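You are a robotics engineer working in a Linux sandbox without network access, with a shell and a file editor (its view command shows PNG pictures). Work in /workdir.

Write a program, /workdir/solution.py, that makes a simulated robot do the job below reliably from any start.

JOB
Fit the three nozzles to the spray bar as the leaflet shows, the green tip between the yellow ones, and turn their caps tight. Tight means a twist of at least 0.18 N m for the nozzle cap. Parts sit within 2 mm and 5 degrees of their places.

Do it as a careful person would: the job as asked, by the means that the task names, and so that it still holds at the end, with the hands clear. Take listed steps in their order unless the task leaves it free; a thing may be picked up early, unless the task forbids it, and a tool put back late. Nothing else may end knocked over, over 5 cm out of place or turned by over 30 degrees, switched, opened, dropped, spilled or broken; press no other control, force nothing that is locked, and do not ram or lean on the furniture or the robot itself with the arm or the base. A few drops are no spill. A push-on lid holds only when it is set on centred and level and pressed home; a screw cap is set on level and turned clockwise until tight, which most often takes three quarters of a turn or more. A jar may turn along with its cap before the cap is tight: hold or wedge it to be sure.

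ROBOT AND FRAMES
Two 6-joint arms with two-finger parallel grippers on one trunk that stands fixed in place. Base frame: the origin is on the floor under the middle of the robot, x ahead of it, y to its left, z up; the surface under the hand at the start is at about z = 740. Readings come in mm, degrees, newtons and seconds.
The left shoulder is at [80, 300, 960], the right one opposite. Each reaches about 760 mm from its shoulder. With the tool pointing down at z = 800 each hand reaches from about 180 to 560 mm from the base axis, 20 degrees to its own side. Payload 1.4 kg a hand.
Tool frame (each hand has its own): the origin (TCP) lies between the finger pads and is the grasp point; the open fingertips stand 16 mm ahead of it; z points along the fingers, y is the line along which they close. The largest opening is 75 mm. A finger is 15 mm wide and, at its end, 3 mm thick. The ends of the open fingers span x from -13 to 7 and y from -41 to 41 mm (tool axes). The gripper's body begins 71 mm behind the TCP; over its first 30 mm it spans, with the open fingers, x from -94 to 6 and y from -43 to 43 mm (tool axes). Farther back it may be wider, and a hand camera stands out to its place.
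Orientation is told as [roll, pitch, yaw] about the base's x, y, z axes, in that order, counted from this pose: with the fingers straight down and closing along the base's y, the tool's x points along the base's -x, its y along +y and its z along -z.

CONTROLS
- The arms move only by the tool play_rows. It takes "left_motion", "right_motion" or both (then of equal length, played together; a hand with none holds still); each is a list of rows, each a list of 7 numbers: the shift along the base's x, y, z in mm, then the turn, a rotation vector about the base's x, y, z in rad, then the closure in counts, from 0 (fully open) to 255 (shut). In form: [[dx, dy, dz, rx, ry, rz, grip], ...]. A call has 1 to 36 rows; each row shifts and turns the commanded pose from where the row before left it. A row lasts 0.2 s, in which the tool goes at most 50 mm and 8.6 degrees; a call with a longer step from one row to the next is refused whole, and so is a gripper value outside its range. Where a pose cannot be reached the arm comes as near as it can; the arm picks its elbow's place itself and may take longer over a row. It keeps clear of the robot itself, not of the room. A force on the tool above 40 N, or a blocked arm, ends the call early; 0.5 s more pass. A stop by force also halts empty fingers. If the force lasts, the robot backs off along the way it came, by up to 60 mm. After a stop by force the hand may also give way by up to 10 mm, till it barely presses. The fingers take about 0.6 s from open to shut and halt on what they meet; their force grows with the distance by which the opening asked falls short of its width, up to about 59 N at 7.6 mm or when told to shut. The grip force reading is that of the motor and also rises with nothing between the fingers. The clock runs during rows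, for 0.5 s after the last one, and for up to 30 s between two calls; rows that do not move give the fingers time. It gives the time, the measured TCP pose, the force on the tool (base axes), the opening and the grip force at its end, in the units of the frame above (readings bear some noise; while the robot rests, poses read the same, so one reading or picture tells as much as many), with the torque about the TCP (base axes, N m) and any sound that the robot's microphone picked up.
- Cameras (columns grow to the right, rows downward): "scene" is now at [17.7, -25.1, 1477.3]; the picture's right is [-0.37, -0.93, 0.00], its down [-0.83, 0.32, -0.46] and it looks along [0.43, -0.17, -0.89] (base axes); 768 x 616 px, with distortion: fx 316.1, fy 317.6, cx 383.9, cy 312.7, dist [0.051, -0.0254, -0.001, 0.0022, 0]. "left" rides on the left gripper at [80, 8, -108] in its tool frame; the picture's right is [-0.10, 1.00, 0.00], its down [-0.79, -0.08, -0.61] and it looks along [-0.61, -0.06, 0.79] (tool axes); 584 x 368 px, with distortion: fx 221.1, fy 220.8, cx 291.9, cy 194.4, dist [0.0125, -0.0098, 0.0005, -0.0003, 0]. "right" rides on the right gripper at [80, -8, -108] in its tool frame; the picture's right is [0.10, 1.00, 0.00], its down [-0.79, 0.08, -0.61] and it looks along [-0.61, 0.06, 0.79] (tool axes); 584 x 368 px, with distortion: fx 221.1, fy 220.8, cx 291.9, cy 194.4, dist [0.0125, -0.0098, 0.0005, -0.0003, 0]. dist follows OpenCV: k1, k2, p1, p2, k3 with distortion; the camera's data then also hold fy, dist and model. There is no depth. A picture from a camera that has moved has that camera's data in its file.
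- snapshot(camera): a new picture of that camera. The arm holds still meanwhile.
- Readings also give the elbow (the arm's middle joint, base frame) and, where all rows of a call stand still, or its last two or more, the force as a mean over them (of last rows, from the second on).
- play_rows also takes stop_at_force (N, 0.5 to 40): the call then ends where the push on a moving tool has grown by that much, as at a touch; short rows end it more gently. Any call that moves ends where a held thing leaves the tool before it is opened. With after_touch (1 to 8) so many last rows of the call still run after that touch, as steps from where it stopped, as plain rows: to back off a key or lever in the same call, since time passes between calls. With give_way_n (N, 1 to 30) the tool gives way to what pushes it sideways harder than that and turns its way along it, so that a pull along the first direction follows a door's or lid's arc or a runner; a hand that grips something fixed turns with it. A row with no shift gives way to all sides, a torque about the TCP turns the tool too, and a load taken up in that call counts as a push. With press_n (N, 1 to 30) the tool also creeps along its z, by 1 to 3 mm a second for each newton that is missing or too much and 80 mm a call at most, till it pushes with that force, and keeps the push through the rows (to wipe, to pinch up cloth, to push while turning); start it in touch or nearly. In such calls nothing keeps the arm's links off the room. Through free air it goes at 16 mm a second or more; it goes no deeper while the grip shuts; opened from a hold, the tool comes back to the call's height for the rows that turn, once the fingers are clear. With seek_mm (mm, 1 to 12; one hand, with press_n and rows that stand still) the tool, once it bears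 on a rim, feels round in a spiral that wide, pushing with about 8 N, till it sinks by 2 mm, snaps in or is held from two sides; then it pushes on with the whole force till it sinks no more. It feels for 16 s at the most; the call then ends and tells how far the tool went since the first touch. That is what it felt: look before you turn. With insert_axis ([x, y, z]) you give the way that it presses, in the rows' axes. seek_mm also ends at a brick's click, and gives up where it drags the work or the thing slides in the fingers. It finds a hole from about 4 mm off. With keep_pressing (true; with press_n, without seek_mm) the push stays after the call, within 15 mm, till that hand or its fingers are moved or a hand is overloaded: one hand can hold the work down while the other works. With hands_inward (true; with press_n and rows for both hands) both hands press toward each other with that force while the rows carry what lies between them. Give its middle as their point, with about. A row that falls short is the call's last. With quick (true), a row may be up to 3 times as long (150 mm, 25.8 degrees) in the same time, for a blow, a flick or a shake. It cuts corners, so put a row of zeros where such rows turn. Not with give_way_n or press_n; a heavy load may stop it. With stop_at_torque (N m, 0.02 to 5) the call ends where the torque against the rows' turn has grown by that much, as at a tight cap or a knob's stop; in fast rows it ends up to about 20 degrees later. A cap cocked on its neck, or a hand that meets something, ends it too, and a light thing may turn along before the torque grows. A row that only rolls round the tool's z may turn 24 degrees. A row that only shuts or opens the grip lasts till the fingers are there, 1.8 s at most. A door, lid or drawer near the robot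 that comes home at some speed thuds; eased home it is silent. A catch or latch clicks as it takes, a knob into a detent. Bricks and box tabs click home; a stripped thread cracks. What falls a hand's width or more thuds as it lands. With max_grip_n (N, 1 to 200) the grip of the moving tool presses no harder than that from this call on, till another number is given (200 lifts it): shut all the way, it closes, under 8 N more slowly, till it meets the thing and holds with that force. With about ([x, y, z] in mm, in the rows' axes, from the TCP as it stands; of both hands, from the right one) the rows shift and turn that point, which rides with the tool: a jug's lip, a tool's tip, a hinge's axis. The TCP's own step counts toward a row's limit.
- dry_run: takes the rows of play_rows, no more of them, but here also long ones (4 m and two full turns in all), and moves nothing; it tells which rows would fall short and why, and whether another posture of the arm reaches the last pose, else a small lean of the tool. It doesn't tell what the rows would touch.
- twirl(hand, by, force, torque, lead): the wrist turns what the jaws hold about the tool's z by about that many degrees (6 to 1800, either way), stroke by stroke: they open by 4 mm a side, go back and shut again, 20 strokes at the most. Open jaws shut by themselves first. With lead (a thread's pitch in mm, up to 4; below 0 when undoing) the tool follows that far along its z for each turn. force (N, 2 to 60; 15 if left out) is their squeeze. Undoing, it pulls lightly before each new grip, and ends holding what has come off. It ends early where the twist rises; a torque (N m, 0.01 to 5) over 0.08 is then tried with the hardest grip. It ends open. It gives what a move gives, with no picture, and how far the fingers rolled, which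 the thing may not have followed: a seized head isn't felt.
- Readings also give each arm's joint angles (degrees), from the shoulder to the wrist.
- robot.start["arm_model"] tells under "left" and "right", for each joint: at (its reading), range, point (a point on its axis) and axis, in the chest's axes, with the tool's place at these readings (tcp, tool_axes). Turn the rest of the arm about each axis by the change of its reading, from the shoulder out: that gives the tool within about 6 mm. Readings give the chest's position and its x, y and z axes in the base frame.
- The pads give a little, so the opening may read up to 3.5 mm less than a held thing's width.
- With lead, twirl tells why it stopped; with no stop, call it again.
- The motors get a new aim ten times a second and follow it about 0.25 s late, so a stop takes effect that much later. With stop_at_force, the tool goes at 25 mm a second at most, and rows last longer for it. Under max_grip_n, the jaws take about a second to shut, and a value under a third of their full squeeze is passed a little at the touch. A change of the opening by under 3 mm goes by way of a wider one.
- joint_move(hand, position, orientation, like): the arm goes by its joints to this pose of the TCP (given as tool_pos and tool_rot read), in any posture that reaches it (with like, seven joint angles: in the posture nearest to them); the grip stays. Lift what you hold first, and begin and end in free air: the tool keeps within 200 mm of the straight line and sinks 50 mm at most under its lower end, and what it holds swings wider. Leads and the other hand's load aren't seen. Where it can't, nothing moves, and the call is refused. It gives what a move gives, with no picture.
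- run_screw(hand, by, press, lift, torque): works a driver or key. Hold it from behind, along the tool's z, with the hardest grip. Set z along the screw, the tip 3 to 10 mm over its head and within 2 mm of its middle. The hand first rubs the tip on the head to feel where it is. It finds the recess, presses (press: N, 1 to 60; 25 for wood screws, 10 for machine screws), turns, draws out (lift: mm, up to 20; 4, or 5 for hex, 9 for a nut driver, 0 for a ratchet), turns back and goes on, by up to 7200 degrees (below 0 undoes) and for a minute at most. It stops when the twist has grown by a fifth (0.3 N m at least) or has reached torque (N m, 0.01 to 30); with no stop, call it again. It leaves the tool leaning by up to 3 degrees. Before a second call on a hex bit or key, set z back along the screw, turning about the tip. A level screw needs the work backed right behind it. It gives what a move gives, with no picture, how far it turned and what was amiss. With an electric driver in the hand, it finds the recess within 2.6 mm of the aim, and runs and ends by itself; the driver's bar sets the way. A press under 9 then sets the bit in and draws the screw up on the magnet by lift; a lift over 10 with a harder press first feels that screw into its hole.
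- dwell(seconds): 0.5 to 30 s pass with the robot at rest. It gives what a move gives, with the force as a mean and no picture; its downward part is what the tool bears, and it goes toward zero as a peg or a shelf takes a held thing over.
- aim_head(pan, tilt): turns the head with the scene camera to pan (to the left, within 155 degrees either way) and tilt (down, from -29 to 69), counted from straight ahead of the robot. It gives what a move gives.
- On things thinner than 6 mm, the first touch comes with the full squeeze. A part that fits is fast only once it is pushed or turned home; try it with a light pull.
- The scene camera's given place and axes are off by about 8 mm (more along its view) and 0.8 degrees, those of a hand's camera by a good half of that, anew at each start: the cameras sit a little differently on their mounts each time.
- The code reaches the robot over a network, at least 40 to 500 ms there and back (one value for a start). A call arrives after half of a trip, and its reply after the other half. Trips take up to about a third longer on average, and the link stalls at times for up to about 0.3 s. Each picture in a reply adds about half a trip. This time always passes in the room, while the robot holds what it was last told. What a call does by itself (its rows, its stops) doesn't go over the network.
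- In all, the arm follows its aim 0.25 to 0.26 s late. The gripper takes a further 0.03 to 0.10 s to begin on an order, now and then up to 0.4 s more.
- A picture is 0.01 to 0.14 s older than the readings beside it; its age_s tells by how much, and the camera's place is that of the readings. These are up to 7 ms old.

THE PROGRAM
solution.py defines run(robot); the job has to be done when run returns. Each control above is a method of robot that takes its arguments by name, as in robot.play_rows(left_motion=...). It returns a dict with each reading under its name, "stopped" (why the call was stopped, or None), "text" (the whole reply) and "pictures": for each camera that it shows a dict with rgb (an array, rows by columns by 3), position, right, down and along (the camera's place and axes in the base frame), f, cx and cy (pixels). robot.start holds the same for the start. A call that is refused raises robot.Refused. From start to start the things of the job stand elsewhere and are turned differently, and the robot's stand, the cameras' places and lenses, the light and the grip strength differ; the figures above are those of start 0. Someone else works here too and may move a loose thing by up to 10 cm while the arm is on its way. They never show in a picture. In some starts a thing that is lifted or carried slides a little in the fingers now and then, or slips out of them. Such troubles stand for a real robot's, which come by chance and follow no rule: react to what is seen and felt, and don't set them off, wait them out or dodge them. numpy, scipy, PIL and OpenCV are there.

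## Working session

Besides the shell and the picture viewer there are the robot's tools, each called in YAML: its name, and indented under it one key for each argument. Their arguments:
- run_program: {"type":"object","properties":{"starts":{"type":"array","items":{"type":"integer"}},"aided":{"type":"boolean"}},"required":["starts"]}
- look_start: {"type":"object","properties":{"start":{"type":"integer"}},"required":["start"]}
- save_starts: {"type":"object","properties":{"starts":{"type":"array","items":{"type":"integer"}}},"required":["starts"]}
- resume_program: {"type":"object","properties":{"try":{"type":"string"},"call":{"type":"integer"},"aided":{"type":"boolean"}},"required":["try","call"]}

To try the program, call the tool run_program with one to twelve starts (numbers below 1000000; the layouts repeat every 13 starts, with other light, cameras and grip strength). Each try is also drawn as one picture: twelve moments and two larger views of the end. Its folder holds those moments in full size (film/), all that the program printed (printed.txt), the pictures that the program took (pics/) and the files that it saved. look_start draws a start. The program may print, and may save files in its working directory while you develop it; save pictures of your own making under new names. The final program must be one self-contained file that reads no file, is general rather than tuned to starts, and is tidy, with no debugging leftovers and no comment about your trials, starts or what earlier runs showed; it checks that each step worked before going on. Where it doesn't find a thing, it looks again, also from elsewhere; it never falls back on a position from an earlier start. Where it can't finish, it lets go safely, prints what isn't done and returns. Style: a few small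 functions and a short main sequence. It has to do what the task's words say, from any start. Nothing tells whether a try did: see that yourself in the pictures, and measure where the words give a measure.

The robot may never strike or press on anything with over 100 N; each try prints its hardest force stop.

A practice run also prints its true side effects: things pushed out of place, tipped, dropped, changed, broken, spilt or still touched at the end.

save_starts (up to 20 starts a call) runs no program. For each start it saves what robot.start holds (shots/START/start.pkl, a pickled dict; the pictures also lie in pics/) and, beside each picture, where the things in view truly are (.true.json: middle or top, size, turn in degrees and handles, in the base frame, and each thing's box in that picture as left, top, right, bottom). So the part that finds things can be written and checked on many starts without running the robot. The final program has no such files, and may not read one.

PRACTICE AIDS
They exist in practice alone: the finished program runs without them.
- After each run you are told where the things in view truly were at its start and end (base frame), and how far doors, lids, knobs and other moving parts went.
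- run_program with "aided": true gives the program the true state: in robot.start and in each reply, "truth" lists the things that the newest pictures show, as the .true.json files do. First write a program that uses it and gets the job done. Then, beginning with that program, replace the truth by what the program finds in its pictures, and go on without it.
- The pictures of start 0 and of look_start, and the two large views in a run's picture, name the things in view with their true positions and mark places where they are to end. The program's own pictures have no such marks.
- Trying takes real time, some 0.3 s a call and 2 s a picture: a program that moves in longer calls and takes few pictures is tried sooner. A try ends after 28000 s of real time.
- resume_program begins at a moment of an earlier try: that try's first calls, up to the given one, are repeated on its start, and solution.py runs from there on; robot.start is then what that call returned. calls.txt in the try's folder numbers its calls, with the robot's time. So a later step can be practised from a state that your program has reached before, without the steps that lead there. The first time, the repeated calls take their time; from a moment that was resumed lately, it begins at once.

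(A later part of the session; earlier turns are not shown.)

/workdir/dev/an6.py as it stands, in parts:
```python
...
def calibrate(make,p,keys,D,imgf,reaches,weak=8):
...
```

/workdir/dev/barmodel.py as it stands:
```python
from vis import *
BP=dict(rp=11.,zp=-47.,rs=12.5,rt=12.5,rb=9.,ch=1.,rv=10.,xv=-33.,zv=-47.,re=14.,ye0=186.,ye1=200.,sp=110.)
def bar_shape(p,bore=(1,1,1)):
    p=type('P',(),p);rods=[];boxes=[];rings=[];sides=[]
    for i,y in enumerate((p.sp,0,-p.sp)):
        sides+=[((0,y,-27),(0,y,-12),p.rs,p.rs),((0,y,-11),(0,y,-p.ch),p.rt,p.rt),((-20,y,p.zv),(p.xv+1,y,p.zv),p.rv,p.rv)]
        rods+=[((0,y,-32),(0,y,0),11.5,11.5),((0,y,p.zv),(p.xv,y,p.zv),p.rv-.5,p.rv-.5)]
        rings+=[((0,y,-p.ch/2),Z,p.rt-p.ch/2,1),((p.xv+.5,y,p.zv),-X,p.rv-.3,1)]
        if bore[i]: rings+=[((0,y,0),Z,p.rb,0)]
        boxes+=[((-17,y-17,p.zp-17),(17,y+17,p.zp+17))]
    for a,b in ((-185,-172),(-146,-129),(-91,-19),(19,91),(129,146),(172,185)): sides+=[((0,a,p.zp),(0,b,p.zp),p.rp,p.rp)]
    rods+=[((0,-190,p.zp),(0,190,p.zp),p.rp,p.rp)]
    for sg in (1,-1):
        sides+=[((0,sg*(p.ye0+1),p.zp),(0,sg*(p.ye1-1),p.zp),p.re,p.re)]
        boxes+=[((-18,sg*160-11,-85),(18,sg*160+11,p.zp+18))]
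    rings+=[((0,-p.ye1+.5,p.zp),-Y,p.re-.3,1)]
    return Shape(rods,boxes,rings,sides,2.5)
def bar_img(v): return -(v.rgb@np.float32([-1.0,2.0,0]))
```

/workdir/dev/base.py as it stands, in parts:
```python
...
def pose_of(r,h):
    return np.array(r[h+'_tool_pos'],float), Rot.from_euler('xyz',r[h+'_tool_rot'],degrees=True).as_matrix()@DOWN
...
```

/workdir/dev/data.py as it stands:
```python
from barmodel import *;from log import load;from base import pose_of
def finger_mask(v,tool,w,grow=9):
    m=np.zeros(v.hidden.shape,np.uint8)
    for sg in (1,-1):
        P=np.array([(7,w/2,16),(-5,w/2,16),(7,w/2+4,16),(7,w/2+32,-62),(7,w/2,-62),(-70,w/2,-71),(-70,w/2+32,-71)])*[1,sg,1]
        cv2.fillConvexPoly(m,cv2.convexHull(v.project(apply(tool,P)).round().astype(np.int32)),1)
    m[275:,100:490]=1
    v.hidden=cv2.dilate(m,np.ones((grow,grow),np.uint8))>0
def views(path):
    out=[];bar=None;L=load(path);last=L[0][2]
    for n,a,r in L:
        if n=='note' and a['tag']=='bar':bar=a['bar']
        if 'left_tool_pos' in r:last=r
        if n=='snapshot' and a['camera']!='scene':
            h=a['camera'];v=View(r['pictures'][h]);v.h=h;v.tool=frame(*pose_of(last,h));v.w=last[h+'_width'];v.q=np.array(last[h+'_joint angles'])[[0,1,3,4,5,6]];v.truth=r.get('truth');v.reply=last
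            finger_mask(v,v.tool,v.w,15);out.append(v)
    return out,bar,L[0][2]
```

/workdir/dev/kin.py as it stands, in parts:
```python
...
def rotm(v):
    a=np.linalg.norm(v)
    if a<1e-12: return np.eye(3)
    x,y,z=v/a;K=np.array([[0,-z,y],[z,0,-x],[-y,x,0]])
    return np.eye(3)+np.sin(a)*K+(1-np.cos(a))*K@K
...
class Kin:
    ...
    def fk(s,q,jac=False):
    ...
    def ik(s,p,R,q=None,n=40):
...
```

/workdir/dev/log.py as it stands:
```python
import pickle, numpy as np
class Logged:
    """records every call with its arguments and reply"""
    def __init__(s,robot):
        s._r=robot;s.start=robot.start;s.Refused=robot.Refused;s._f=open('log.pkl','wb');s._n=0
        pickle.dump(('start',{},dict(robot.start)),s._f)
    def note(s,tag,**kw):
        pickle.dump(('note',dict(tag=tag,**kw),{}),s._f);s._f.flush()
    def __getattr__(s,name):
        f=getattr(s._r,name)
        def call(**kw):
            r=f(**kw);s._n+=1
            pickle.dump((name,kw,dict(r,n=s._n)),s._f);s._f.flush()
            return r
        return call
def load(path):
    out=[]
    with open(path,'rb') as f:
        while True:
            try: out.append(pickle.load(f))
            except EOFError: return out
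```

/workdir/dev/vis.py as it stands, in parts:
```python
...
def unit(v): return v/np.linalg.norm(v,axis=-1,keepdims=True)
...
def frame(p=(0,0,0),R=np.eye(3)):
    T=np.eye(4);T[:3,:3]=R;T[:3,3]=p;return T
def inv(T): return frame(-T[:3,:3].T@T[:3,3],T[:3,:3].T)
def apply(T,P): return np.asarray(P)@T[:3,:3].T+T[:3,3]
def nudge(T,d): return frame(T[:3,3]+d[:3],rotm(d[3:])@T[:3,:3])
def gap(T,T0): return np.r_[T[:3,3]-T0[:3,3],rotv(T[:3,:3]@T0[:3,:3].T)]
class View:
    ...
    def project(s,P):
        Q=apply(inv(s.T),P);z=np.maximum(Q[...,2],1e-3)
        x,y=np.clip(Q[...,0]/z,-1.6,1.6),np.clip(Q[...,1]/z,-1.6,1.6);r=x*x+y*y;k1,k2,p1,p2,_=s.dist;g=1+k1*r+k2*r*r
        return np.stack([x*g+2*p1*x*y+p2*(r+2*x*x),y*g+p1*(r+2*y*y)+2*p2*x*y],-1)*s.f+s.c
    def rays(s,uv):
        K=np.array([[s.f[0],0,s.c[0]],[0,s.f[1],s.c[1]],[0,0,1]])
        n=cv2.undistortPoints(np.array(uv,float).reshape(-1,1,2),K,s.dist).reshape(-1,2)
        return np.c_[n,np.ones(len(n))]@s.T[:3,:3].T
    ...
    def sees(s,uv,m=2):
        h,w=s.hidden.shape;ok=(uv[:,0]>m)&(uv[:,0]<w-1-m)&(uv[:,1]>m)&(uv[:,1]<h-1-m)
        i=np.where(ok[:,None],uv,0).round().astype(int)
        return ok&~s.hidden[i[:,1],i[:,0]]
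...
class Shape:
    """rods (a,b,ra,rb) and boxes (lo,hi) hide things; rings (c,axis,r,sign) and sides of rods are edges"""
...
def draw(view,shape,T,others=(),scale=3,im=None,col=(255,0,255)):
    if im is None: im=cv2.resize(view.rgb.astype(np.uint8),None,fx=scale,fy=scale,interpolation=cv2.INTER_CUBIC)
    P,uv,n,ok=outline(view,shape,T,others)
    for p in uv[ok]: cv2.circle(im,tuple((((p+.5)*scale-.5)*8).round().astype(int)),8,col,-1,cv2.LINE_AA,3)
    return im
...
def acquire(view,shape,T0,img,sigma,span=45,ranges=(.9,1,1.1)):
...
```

View /workdir/z.png

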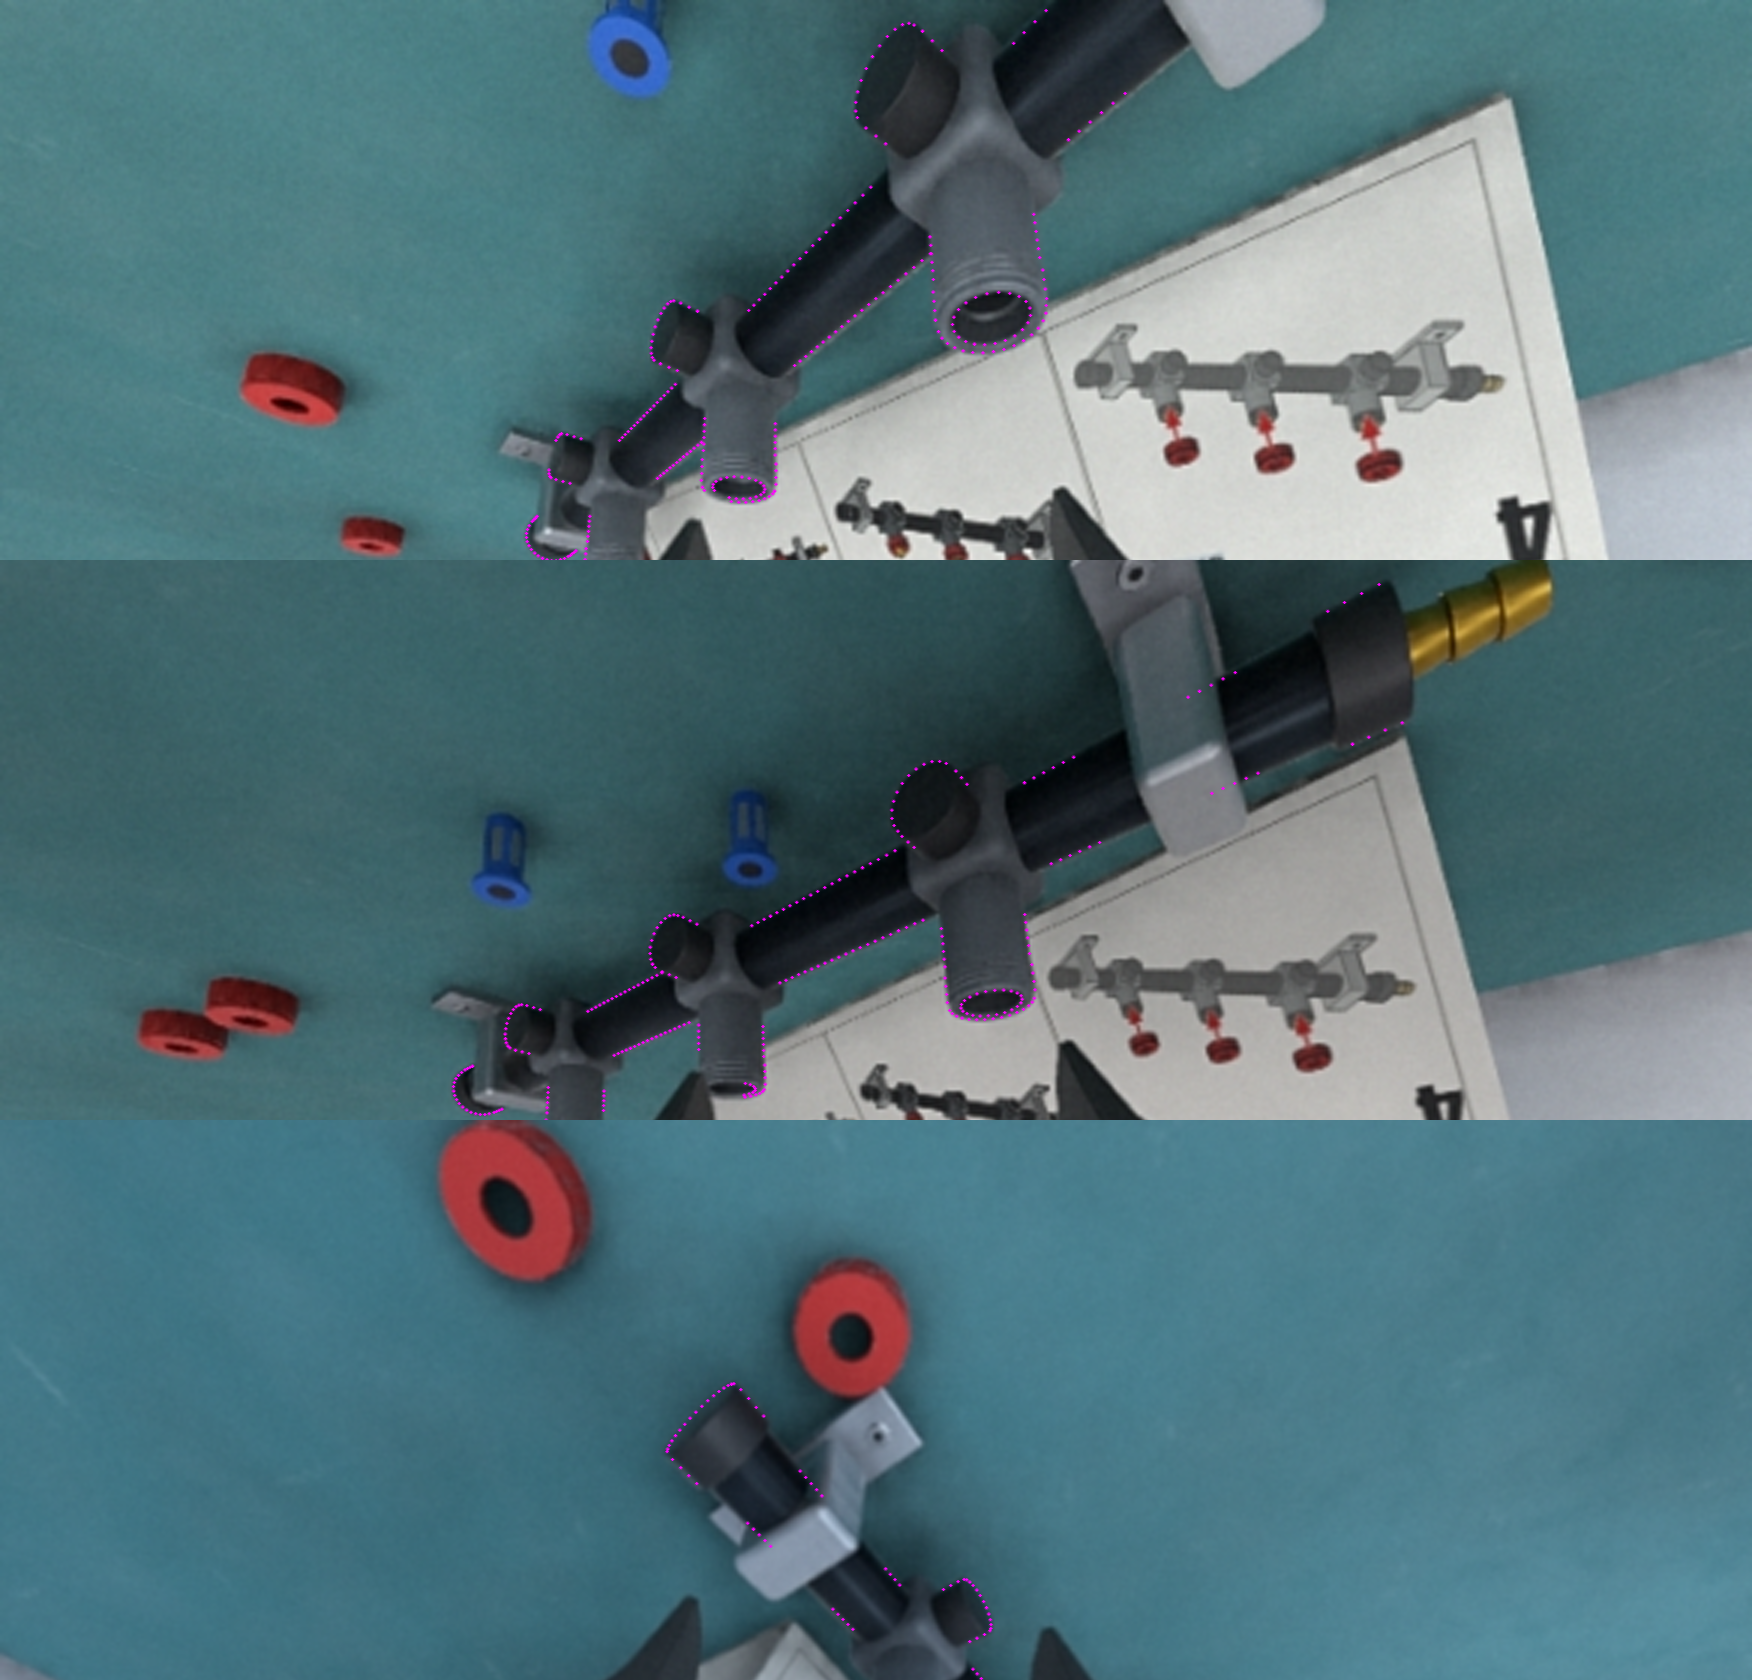

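```bash
cd /workdir/dev; cat > tips.py <<'E'
from data import *
def fingertips(v,guess):
    """sub-pixel ends of the two dark fingers near the guessed pixels"""
    g=cv2.GaussianBlur(v.rgb[...,1],(0,0),.6);out=[]
    up=unit((guess[1]-guess[0])[::-1]*[1,-1]);up*=-np.sign(up[1])
    for u in guess:
        x0,y0=(u-[26,24]).round().astype(int);c=cv2.resize(g[y0:y0+64,x0:x0+52],None,fx=8,fy=8,interpolation=cv2.INTER_CUBIC)
        lo,hi=np.percentile(c,4),np.median(c[:160])
        n,lab=cv2.connectedComponents((c<(lo+hi)/2+.08*(hi-lo)).astype(np.uint8));ids=lab[-1][lab[-1]>0]
        P=(np.argwhere(lab==np.bincount(ids).argmax())[:,::-1]+.5)/8-.5+[x0,y0];h=P@up;top=np.sort(h)[-20]
        m=P[h>top-3].mean(0);out.append(m+(top-m@up)*up)
    return np.array(out)
if __name__=='__main__':
    import pickle
    np.set_printoptions(precision=2,suppress=True,linewidth=220)
    out={}
    for st in (10,0,7,8):
        V,bar,_=views(f'../runs/005_start{st}/log.pkl')
        for h in ('left','right'):
            W=[v for v in V if v.h==h][-5:];A=[];b=[];ob=[]
            for v in (W[0],W[1],W[4]):
                ys=np.array([-1,1])*(v.w/2+1.3)
                uv=fingertips(v,v.project(apply(v.tool,[(3,y,16) for y in ys])));M=inv(v.tool)@v.T
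                for d,y in zip(unit(v.rays(uv)@v.tool[:3,:3]),ys):
                    Pm=np.eye(3)-np.outer(d,d);A.append(Pm);b.append(Pm@(M[:3,3]-[0,y,0]))
            A=np.vstack(A);b=np.concatenate(b);x=np.linalg.lstsq(A,b,rcond=None)[0]
            print(st,h,x,'res',np.abs(A@x-b).max().round(2),M[:3,3],[v.w for v in W]);out[st,h]=x
    print(np.mean(list(out.values()),0));pickle.dump(out,open('tips.pkl','wb'))
    R=[]
    for st in range(13):
        s=pickle.load(open(f'../shots/{st}/start.pkl','rb'))
        for h in ('left','right'):
            v=View(s['pictures'][h]);tool=frame(*pose_of(s,h));ys=np.array([-1,1])*(37.5+1.3);A=[];b=[]
            try: uv=fingertips(v,v.project(apply(tool,[(3,y,16) for y in ys])))
            except Exception: continue
            M=inv(tool)@v.T
            for d,y in zip(unit(v.rays(uv)@tool[:3,:3]),ys):
                Pm=np.eye(3)-np.outer(d,d);A.append(Pm);b.append(Pm@(M[:3,3]-[0,y,0]))
            A=np.vstack(A);b=np.concatenate(b);x=np.linalg.lstsq(A,b,rcond=None)[0]
            if np.abs(A@x-b).max()<1.2:R.append(x)
    R=np.array(R);print(len(R),np.median(R,0),R.mean(0),R.std(0))
E
python3 tips.py
```

```text
10 left [ 8.15  1.14 11.77] res 0.15 [  79.39    8.84 -108.44] [75.0, 46.0, 15.9, 0.0, 75.0]
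10 right [17.64 -1.05  3.04] res 0.52 [  80.27   -7.43 -107.6 ] [75.0, 46.0, 15.9, 0.0, 75.0]
0 left [11.38 -0.07 11.67] res 0.18 [  80.88    6.84 -108.04] [75.0, 46.0, 16.0, 0.0, 75.0]
0 right [12.85 -1.24  5.33] res 0.27 [  79.96   -8.02 -108.09] [75.0, 46.0, 16.0, 0.0, 75.0]
7 left [ 5.49  2.4  10.03] res 0.22 [  79.09    9.11 -108.6 ] [75.0, 46.1, 16.0, 0.0, 74.6]
7 right [ 2.29 -2.5  14.12] res 0.27 [  79.77   -7.74 -107.86] [75.0, 46.1, 16.0, 0.0, 74.6]
8 left [5.34 3.   8.37] res 0.26 [  78.43    8.1  -108.86] [74.9, 45.8, 16.1, 0.0, 74.9]
8 right [ 8.41 -1.51 16.3 ] res 0.23 [  79.77   -7.54 -107.86] [74.9, 45.8, 16.1, 0.0, 74.9]
[ 8.94  0.02 10.08]
23 [ 7.94 -0.01 11.7 ] [ 7.63 -0.48 11.88] [3.71 2.06 4.95]
```

```bash
cd /workdir/dev; cat > an7.py <<'E'
from data import *
from kin import Kin
import pickle
from scipy.optimize import least_squares
np.set_printoptions(precision=2,suppress=True,linewidth=220)
D=pickle.load(open('barviews.pkl','rb'));tips=pickle.load(open('tips.pkl','rb'))
M0={};KK={}
for h in ('left','right'):
    Ms=[inv(v.tool)@v.T for st,v,T in D if v.h==h]
    M0[h]=frame(np.mean([m[:3,3] for m in Ms],0),Rot.from_matrix([m[:3,:3] for m in Ms]).mean().as_matrix())
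    print(h,M0[h][:3,3],M0[h][:3,:3].T.round(4).tolist(),(np.std([gap(m,M0[h]) for m in Ms],0)*[1,1,1,57,57,57]))
pickle.dump(M0,open('M0.pkl','wb'))
for st in (10,0,7,8):
    s=pickle.load(open(f'../shots/{st}/start.pkl','rb'))
    for h in M0:
        k=KK[st,h]=Kin(s,h);E=[];E2=[]
        for s2,v,T in D:
            if s2==st and v.h==h:
                t=v.T@inv(M0[h]);v.q2=k.ik(t[:3,3],t[:3,:3],v.q)[0];E.append(v.q2-v.q);E2.append(t[:3,3]-v.tool[:3,3])
        print(st,h,'q from picture - q read',np.mean(E,0),np.std(E,0),'pos',np.std(E2,0))
def grav(k,q):
    p,R,Jm,A,P=k.fk(q,True)
    ms=[((P[1]+P[2])/2,1.5,1),((P[2]+P[3])/2,1.0,2),(P[3],.45,3),(P[4],.4,4),(p+R@[-44,0,-110],.7,5)]
    return np.array([sum(A[i]@np.cross(c-P[i],[0,0,-9.81e-3*m]) for c,m,j in ms if j>=i) for i in range(6)])
for st,v,T in D: v.g=grav(KK[st,v.h],v.q2)
print('grav range',np.min([v.g for _,v,_ in D],0),np.max([v.g for _,v,_ in D],0))
for sag in (0,1):
  print('sag',sag)
  for st in (10,0,7,8):
    E=[d for d in D if d[0]==st]
    def res(x,show=False):
        B=frame(E[0][2][:3,3]+x[:3],rotm([0,0,x[3]/57.3]));out=[]
        for _,v,T in E:
            i=4+(v.h=='right')*18;dq,dm,c=x[i:i+6],x[i+6:i+9],x[i+12:i+18]
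            p,R=KK[st,v.h].fk(v.q2+dq+sag*c*v.g);M=M0[v.h].copy()
            M=nudge(M,np.r_[np.array([7,0,13])-tips[st,v.h]+dm,x[i+9:i+12]/57.3])
            true=B@inv(T)@v.T@inv(M);out.append(gap(true,frame(p,R))*[1,1,1,57.3,57.3,57.3])
        out=np.array(out)
        if show:return out
        pr=np.tile(np.r_[[2.5]*6,[1]*3,[.4]*3,[.5]*6],2)
        return np.r_[(out/[1,1,1,.4,.4,.4]).ravel(),x[4:]/pr]
    r=least_squares(res,np.zeros(40),loss='soft_l1');x=r.x
    print(st,'bar',E[0][2][:3,3]+x[:3],x[3].round(2),'rms',res(x,True).std(0))
    for i in (4,22):print('   dq',x[i:i+6],'dm',x[i+6:i+12],'c',x[i+12:i+18])
E
python3 an7.py
```

```text
left [  79.34    8.38 -108.14] [[-0.0982, 0.9952, -0.0002], [-0.7863, -0.0777, -0.6129], [-0.6099, -0.06, 0.7902]] [0.63 1.06 0.41 0.05 0.06 0.06]
right [  79.69   -7.72 -107.96] [[0.0974, 0.9952, 0.0005], [-0.7864, 0.0772, -0.6129], [-0.61, 0.0593, 0.7902]] [0.22 0.21 0.2  0.05 0.05 0.07]
10 left q from picture - q read [-0.09 -0.05  0.13 -0.06 -0.07 -0.12] [0.04 0.05 0.08 0.08 0.03 0.04] pos [0.17 0.39 0.19]
10 right q from picture - q read [-0.    0.04 -0.05  0.03  0.    0.04] [0.04 0.06 0.09 0.04 0.04 0.04] pos [0.26 0.13 0.12]
0 left q from picture - q read [ 0.21 -0.16  0.28 -0.18  0.16  0.23] [0.04 0.12 0.24 0.17 0.03 0.04] pos [0.36 0.36 0.11]
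0 right q from picture - q read [ 0.03 -0.1   0.18 -0.08  0.03 -0.03] [0.03 0.06 0.06 0.06 0.03 0.05] pos [0.14 0.19 0.29]
7 left q from picture - q read [-0.12 -0.06  0.13 -0.06 -0.04 -0.08] [0.03 0.08 0.11 0.07 0.04 0.03] pos [0.09 0.33 0.28]
7 right q from picture - q read [ 0.04  0.03 -0.05  0.02  0.   -0.02] [0.04 0.08 0.11 0.11 0.04 0.03] pos [0.1  0.16 0.22]
8 left q from picture - q read [-0.08  0.23 -0.42  0.17 -0.03 -0.1 ] [0.04 0.12 0.22 0.11 0.03 0.06] pos [0.28 0.35 0.52]
8 right q from picture - q read [-0.01  0.08 -0.09  0.01 -0.02  0.07] [0.04 0.03 0.07 0.04 0.04 0.04] pos [0.29 0.22 0.21]
grav range [ 0.    7.23  5.22  0.25 -0.16 -0.  ] [ 0.   13.08  5.94  0.92  0.16  0.  ]
sag 0
10 bar [538.31 -14.78 825.36] -1.47 rms [0.58 1.15 0.91 0.15 0.17 0.15]
   dq [ 1.34 -0.52  0.84 -1.75 -0.12  2.84] dm [-0.41  0.06  0.66 -0.16 -0.05 -0.08] c [ 0.  0.  0.  0. -0.  0.]
   dq [-0.92 -0.46  0.98  1.43  1.99 -2.09] dm [ 0.86  0.07 -0.23 -0.18 -0.24 -0.08] c [0. 0. 0. 0. 0. 0.]
0 bar [ 530.64 -207.95  826.13] -1.18 rms [0.78 0.93 0.95 0.25 0.19 0.21]
   dq [0.72 0.04 0.41 0.8  0.81 1.15] dm [-0.19 -0.53  0.32  0.46 -0.13  0.13] c [ 0. -0. -0.  0. -0. -0.]
   dq [-1.16 -0.94  1.33  1.48  0.05  2.88] dm [ 0.29 -0.09 -0.04  0.07  0.03  0.08] c [0. 0. 0. 0. 0. 0.]
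7 bar [541.93 -49.01 827.97] 0.11 rms [0.65 0.87 1.04 0.14 0.25 0.17]
   dq [-0.12 -0.75  0.53  0.06  0.65  2.59] dm [-0.07 -0.05  0.62  0.08 -0.07 -0.03] c [-0.  0. -0. -0. -0.  0.]
   dq [-0.21 -0.34  0.11 -0.53 -0.84 -0.51] dm [ 1.18  0.15 -1.03  0.04 -0.18 -0.08] c [0. 0. 0. 0. 0. 0.]
8 bar [ 543.29 -159.53  828.16] -0.93 rms [0.66 0.91 1.22 0.25 0.24 0.17]
   dq [ 1.41 -0.68  0.29 -1.81  1.67  2.28] dm [-0.95 -0.22  0.31 -0.09  0.2   0.02] c [-0.  0. -0. -0. -0.  0.]
   dq [-1.13 -0.9   0.69 -0.32 -0.57 -4.42] dm [ 0.06  0.58 -0.13  0.24 -0.36 -0.28] c [0. 0. 0. 0. 0. 0.]
sag 1
10 bar [534.22 -13.22 830.14] -1.37 rms [0.71 0.86 0.77 0.13 0.14 0.15]
   dq [ 1.45 -2.99 -0.07 -1.55 -0.06  3.  ] dm [-0.23  0.06  0.5  -0.23 -0.02 -0.07] c [ 0.    0.11  0.34  0.02 -0.05  0.  ]
   dq [-0.52 -2.48  1.35  1.82  2.11 -1.82] dm [ 1.03  0.08 -0.1  -0.16 -0.15 -0.08] c [ 0.    0.09  0.02  0.07 -0.02  0.  ]
0 bar [ 529.4  -208.52  829.1 ] -1.18 rms [0.72 0.91 0.9  0.25 0.18 0.21]
   dq [0.84 0.49 0.1  1.23 0.83 1.26] dm [-0.23 -0.62  0.25  0.4  -0.13  0.15] c [ 0.   -0.06  0.02  0.02  0.04 -0.  ]
   dq [-1.18 -2.13  0.06  1.8   0.11  2.85] dm [ 0.32 -0.17 -0.27  0.03  0.06  0.1 ] c [ 0.    0.07  0.25  0.11 -0.05  0.  ]
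7 bar [538.43 -49.09 832.61] 0.1 rms [0.74 0.67 0.86 0.13 0.19 0.17]
   dq [ 0.1  -2.47  0.41  0.37  0.7   2.77] dm [ 0.01 -0.09  0.43  0.01 -0.03 -0.02] c [-0.    0.07  0.13 -0.01 -0.03  0.  ]
   dq [-0.01 -2.88  0.03 -0.12 -0.71 -0.35] dm [ 1.58  0.09 -0.88  0.02 -0.17 -0.05] c [0.   0.15 0.08 0.28 0.06 0.  ]
8 bar [ 542.97 -159.78  828.85] -0.92 rms [0.66 0.9  1.21 0.25 0.24 0.17]
   dq [ 1.45 -0.83  0.24 -1.78  1.68  2.32] dm [-0.97 -0.25  0.3  -0.12  0.19  0.03] c [-0.    0.01 -0.    0.1   0.05  0.  ]
   dq [-1.16 -1.25  0.07 -0.31 -0.56 -4.44] dm [ 0.13  0.61 -0.13  0.21 -0.35 -0.29] c [-0.    0.02  0.12  0.17 -0.02  0.  ]
```

```bash
cd /workdir/dev; cat > parts.py <<'E'
from vis import *
def O(h): return (0,0,h)
PP={'strainer':dict(rf=8.5,hf=25.,rs=6.2,rs0=6.2,rd=4.5,H=27.,ch=.3),
    'tip':dict(rf=8.5,hf=4.5,rn0=6.3,rn1=6.1,hn=17.,rt=4.7,H=19.),
    'cap':dict(r=17.,r0=17.,rh=7.,H=15.,ch=.5)}
def strainer(p):
    p=type('P',(),p)
    return Shape(rods=[(O(p.hf),O(p.H),p.rf,p.rf)],rings=[(O(p.H),Z,p.rf,1),(O(p.hf),-Z,p.rf,1),(O(0),-Z,p.rs0-p.ch,1),(O(p.H),Z,p.rd,-1)],sides=[(O(0),O(p.hf),p.rs0,p.rs)],pitch=1.2)
def tip(p):
    p=type('P',(),p)
    return Shape(rods=[(O(p.hn),O(p.H),p.rt,p.rt)],rings=[(O(0),-Z,p.rf,1),(O(p.hf),Z,p.rf,1),(O(p.hn),Z,p.rn1,1),(O(p.H),Z,p.rt,1)],sides=[(O(0),O(p.hf),p.rf,p.rf),(O(p.hf),O(p.hn),p.rn0,p.rn1)],pitch=1.2)
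def cap(p):
    p=type('P',(),p)
    return Shape(rings=[(O(0),-Z,p.r0,1),(O(p.H),Z,p.r-p.ch,1)],sides=[(O(0),O(p.H),p.r0,p.r)],pitch=1.5)
MAKE=dict(strainer=strainer,tip=tip,cap=cap)
TINT=dict(strainer=(0,-1,1),tip=(0,1,-1),cap=(1,-1,0))
def kind(name): return [k for k in PP if k in name][0] if 'holder' not in name and 'leaflet' not in name else None
E
cat > an8.py <<'E'
from data import *;from parts import *
from kin import Kin
import pickle
from scipy.optimize import least_squares
from an6 import calibrate
np.set_printoptions(precision=2,suppress=True,linewidth=220)
D=pickle.load(open('barviews.pkl','rb'));tips=pickle.load(open('tips.pkl','rb'));M0=pickle.load(open('M0.pkl','rb'))
PV={k:[] for k in PP}
for st in (10,0,7,8):
    V,bar,s=views(f'../runs/005_start{st}/log.pkl');KK={h:Kin(s,h) for h in M0}
    E=[d for d in D if d[0]==st];M={}
    for h in M0:
        Ms=[inv(v.tool)@v.T for v in V if v.h==h];M[h]=frame(np.mean([m[:3,3] for m in Ms],0)+np.array([7,0,13])-tips[st,h],M0[h][:3,:3])
    def cam(x,v):
        i=4+(v.h=='right')*12;q=KK[v.h].ik(v.tool[:3,3],v.tool[:3,:3],v.q)[0] if not hasattr(v,'q2') else v.q2;v.q2=q
        return frame(*KK[v.h].fk(q+x[i:i+6])),nudge(M[v.h],np.r_[x[i+6:i+9],x[i+9:i+12]/57.3])
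    def res(x):
        B=frame(np.r_[E[0][2][:2,3],828]+x[:3],rotm([0,0,x[3]/57.3]));out=[]
        for _,v,T in E:
            t,m=cam(x,v);out.append(gap(B@inv(T)@v.T@inv(m),t)*[1,1,1,57.3,57.3,57.3])
        return np.r_[(np.array(out)/[1,1,1,.4,.4,.4]).ravel(),x[2]/5,x[4:]/np.tile(np.r_[[2.]*6,[1]*3,[.4]*3],2)]
    x=least_squares(res,np.zeros(28),loss='soft_l1').x;print(st,np.r_[E[0][2][:2,3],828]+x[:3])
    truth=s['truth']
    for h in M0:
        for v in [v for v in V if v.h==h][10:-5]:
            t,m=cam(x,v);v2=v;v2.T=t@m
            for th in v.truth:
                k=kind(th['name'])
                if not k or th['tilt']:continue
                T0=frame(np.r_[th['centre'][:2],th['foot_top_z'][0]])
                if np.linalg.norm(T0[:3,3]-v.T[:3,3])>230 or not v.sees(v.project(T0[:3,3][None]+[0,0,10]),25)[0]:continue
                img=v.rgb@np.float32(TINT[k]);S=MAKE[k](PP[k])
                T,H,sc,n=acquire(v,S,T0,img,[10,10,10,.01,.01,.01],25,(1,))
                if sc>.5:PV[k].append((st,v,T,T0))
for k in PP:
    keys=[a for a in PP[k] if a not in (dict(strainer='rf',tip='rf',cap='r')[k],)]
    import an6;fit0=fit
    an6.fit=lambda S,T,vs,im,sg,re:fit0(S,T,vs,im,[20,20,20,.002,.002,.002],re)
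    Ts=calibrate(MAKE[k],PP[k],keys,[d[:3] for d in PV[k]],lambda v:v.rgb@np.float32(TINT[k]),(3,2,2,1.5))
    PV[k]=[(d[0],d[1],T,d[3]) for d,T in zip(PV[k],Ts)]
    for st in (10,0,7,8):
      for h in M0:
        E=[d for d in PV[k] if d[0]==st and d[1].h==h]
        if not E:continue
        e=np.array([d[2][:3,3]-d[3][:3,3] for d in E]);r=np.array([np.linalg.norm(d[2][:3,3]-d[1].T[:3,3])/np.linalg.norm(d[3][:3,3]-d[1].T[:3,3]) for d in E])
        print(' ',k,st,h,len(E),e.mean(0),e.std(0),'range ratio',r.mean().round(3),r.std().round(3))
pickle.dump((PP,PV),open('partviews.pkl','wb'))
ims=[]
for k in PP:
    row=[]
    for st,v,T,_ in PV[k][::max(1,len(PV[k])//6)][:6]:
        c=(v.project(T[:3,3]+[0,0,10])*4).astype(int);im=np.pad(draw(v,MAKE[k](PP[k]),T,scale=4),((140,140),(140,140),(0,0)));row.append(im[c[1]:c[1]+280,c[0]:c[0]+280])
    ims.append(np.hstack(row))
cv2.imwrite('../z.png',np.vstack(ims)[...,::-1])
E
python3 an8.py
```

```text
10 [538.7  -15.03 826.74]Traceback (most recent call last):
  File "/workdir/dev/an8.py", line 28, in <module>
    k=kind(th['name'])
  File "/workdir/dev/parts.py", line 17, in kind
    def kind(name): return [k for k in PP if k in name][0] if 'holder' not in name and 'leaflet' not in name else None
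                           ~~~~~~~~~~~~~~~~~~~~~~~~~~~~^^^
IndexError: list index out of range
```

View /workdir/z.png

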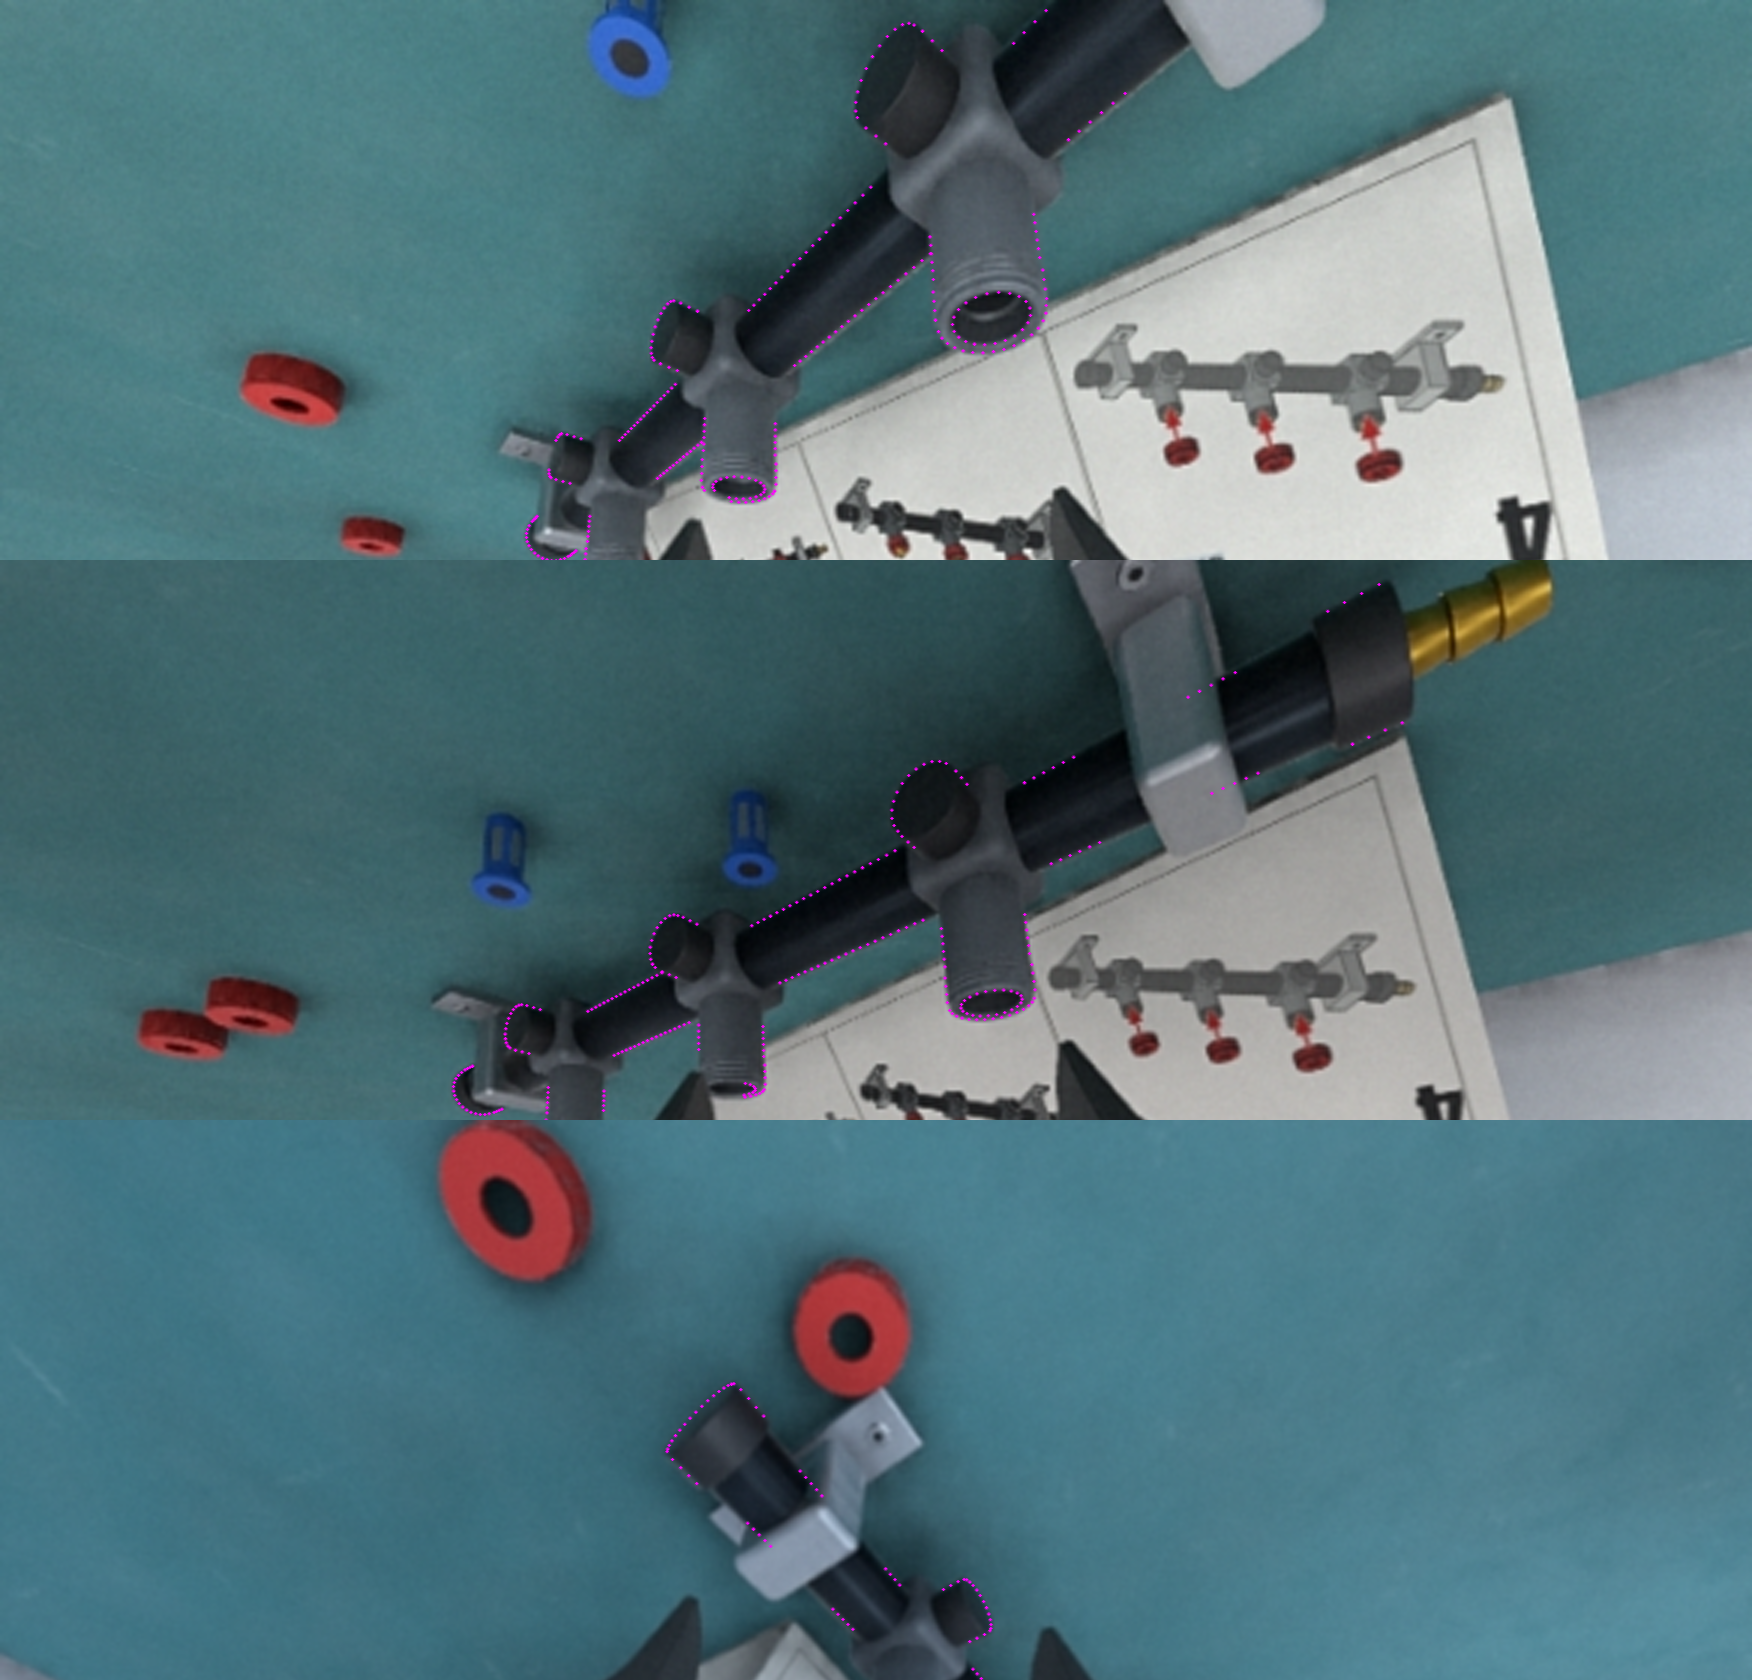

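```bash
cd /workdir/dev; sed -i 's/^def kind.*/def kind(name): return {"blue strainer":"strainer","yellow nozzle tip":"tip","green nozzle tip":"tip","nozzle cap":"cap"}.get(name)/' parts.py; python3 -c "
from log import load
S={}
for st in (10,0,7,8):
    for n,a,r in load(f'../runs/005_start{st}/log.pkl'):
        for t in r.get('truth') or []:
            if not any(k in t['name'] for k in ('strainer','tip','cap','holder')): S[st,t['name']]=t
for k,t in S.items():print(k,t)
"; python3 an8.py
```

```text
(10, 'spray bar leaflet') {'name': 'spray bar leaflet', 'centre': [717.0, -19.0, 873.0], 'size': [420.0, 193.0, 265.0], 'yaw': -101.0, 'tilt': 0, 'foot_top_z': [740.0, 1005.0]}
(10, 'pen pot') {'name': 'pen pot', 'centre': [830.0, 560.0, 789.0], 'size': [80.0, 80.0, 98.0], 'yaw': -50.0, 'tilt': 0, 'foot_top_z': [740.0, 838.0]}
(10, 'dust mask') {'name': 'dust mask', 'centre': [810.0, -540.0, 772.0], 'size': [122.0, 116.0, 63.0], 'yaw': -60.0, 'tilt': 0, 'foot_top_z': [740.0, 803.0]}
(0, 'spray bar leaflet') {'name': 'spray bar leaflet', 'centre': [741.0, -172.0, 873.0], 'size': [420.0, 193.0, 265.0], 'yaw': -82.0, 'tilt': 0, 'foot_top_z': [740.0, 1005.0]}
(0, 'pen pot') {'name': 'pen pot', 'centre': [830.0, 360.0, 789.0], 'size': [80.0, 80.0, 98.0], 'yaw': -50.0, 'tilt': 0, 'foot_top_z': [740.0, 838.0]}
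(0, 'dust mask') {'name': 'dust mask', 'centre': [810.0, -740.0, 772.0], 'size': [122.0, 116.0, 63.0], 'yaw': -60.0, 'tilt': 0, 'foot_top_z': [740.0, 803.0]}
(7, 'spray bar leaflet') {'name': 'spray bar leaflet', 'centre': [745.0, -68.0, 873.0], 'size': [420.0, 193.0, 265.0], 'yaw': -89.0, 'tilt': 0, 'foot_top_z': [740.0, 1005.0]}
(7, 'pen pot') {'name': 'pen pot', 'centre': [830.0, 510.0, 789.0], 'size': [80.0, 80.0, 98.0], 'yaw': -50.0, 'tilt': 0, 'foot_top_z': [740.0, 838.0]}
(7, 'dust mask') {'name': 'dust mask', 'centre': [810.0, -590.0, 772.0], 'size': [122.0, 116.0, 63.0], 'yaw': -60.0, 'tilt': 0, 'foot_top_z': [740.0, 803.0]}
(8, 'spray bar leaflet') {'name': 'spray bar leaflet', 'centre': [701.0, -74.0, 873.0], 'size': [420.0, 193.0, 265.0], 'yaw': -95.0, 'tilt': 0, 'foot_top_z': [740.0, 1005.0]}
(8, 'pen pot') {'name': 'pen pot', 'centre': [830.0, 410.0, 789.0], 'size': [80.0, 80.0, 98.0], 'yaw': -50.0, 'tilt': 0, 'foot_top_z': [740.0, 838.0]}
(8, 'dust mask') {'name': 'dust mask', 'centre': [810.0, -690.0, 772.0], 'size': [122.0, 116.0, 63.0], 'yaw': -60.0, 'tilt': 0, 'foot_top_z': [740.0, 803.0]}
10 [538.7  -15.03 826.74]
0 [ 530.85 -206.91  826.83]
7 [542.43 -49.21 827.93]
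8 [ 543.19 -159.75  827.47]
{'rf': 8.5, 'hf': 24.93, 'rs': 6.01, 'rs0': 6.22, 'rd': 3.71, 'H': 25.92, 'ch': 0.31} 0.852
  strainer 10 left 8 [  3.14 -13.24   1.08] [2.39 1.97 1.7 ] range ratio 1.012 0.016
  strainer 0 left 2 [-7.36 -4.83  1.5 ] [0.86 0.14 0.54] range ratio 0.982 0.002
  strainer 7 left 5 [0.1  0.16 1.67] [1.86 0.34 1.3 ] range ratio 0.994 0.008
  strainer 8 left 4 [ 5.47 -8.65  1.65] [1.01 1.08 1.03] range ratio 1.03 0.018
  strainer 8 right 4 [ 3.85 -7.32  5.02] [0.72 0.75 1.16] range ratio 0.979 0.01
{'rf': 8.5, 'hf': 3.43, 'rn0': 6.9, 'rn1': 5.7, 'hn': 16.83, 'rt': 4.91, 'H': 18.61} 0.823
  tip 10 left 8 [ 7.52 -9.72 -3.03] [5.37 2.   1.23] range ratio 1.049 0.011
  tip 0 left 8 [-0.82 -6.1  -2.97] [1.18 1.56 1.32] range ratio 1.015 0.009
  tip 7 left 12 [ 4.35  2.16 -2.36] [3.24 1.54 1.12] range ratio 1.027 0.017
  tip 8 left 11 [10.56 -7.83 -2.86] [4.07 2.99 3.41] range ratio 1.06 0.031
{'r': 17.0, 'r0': 17.28, 'rh': 7.0, 'H': 14.27, 'ch': 0.14} 0.984
  cap 10 right 5 [ -6.12 -13.76  -1.23] [1.88 2.54 1.56] range ratio 0.976 0.011
  cap 0 right 8 [-12.34  -6.84  -0.11] [0.98 1.   0.79] range ratio 0.972 0.014
  cap 7 right 5 [ 5.13  1.68 -2.48] [0.54 2.62 1.23] range ratio 1.03 0.005
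  cap 8 right 2 [ -0.14 -12.2    0.57] [0.35 0.38 0.84] range ratio 1.013 0.0
```

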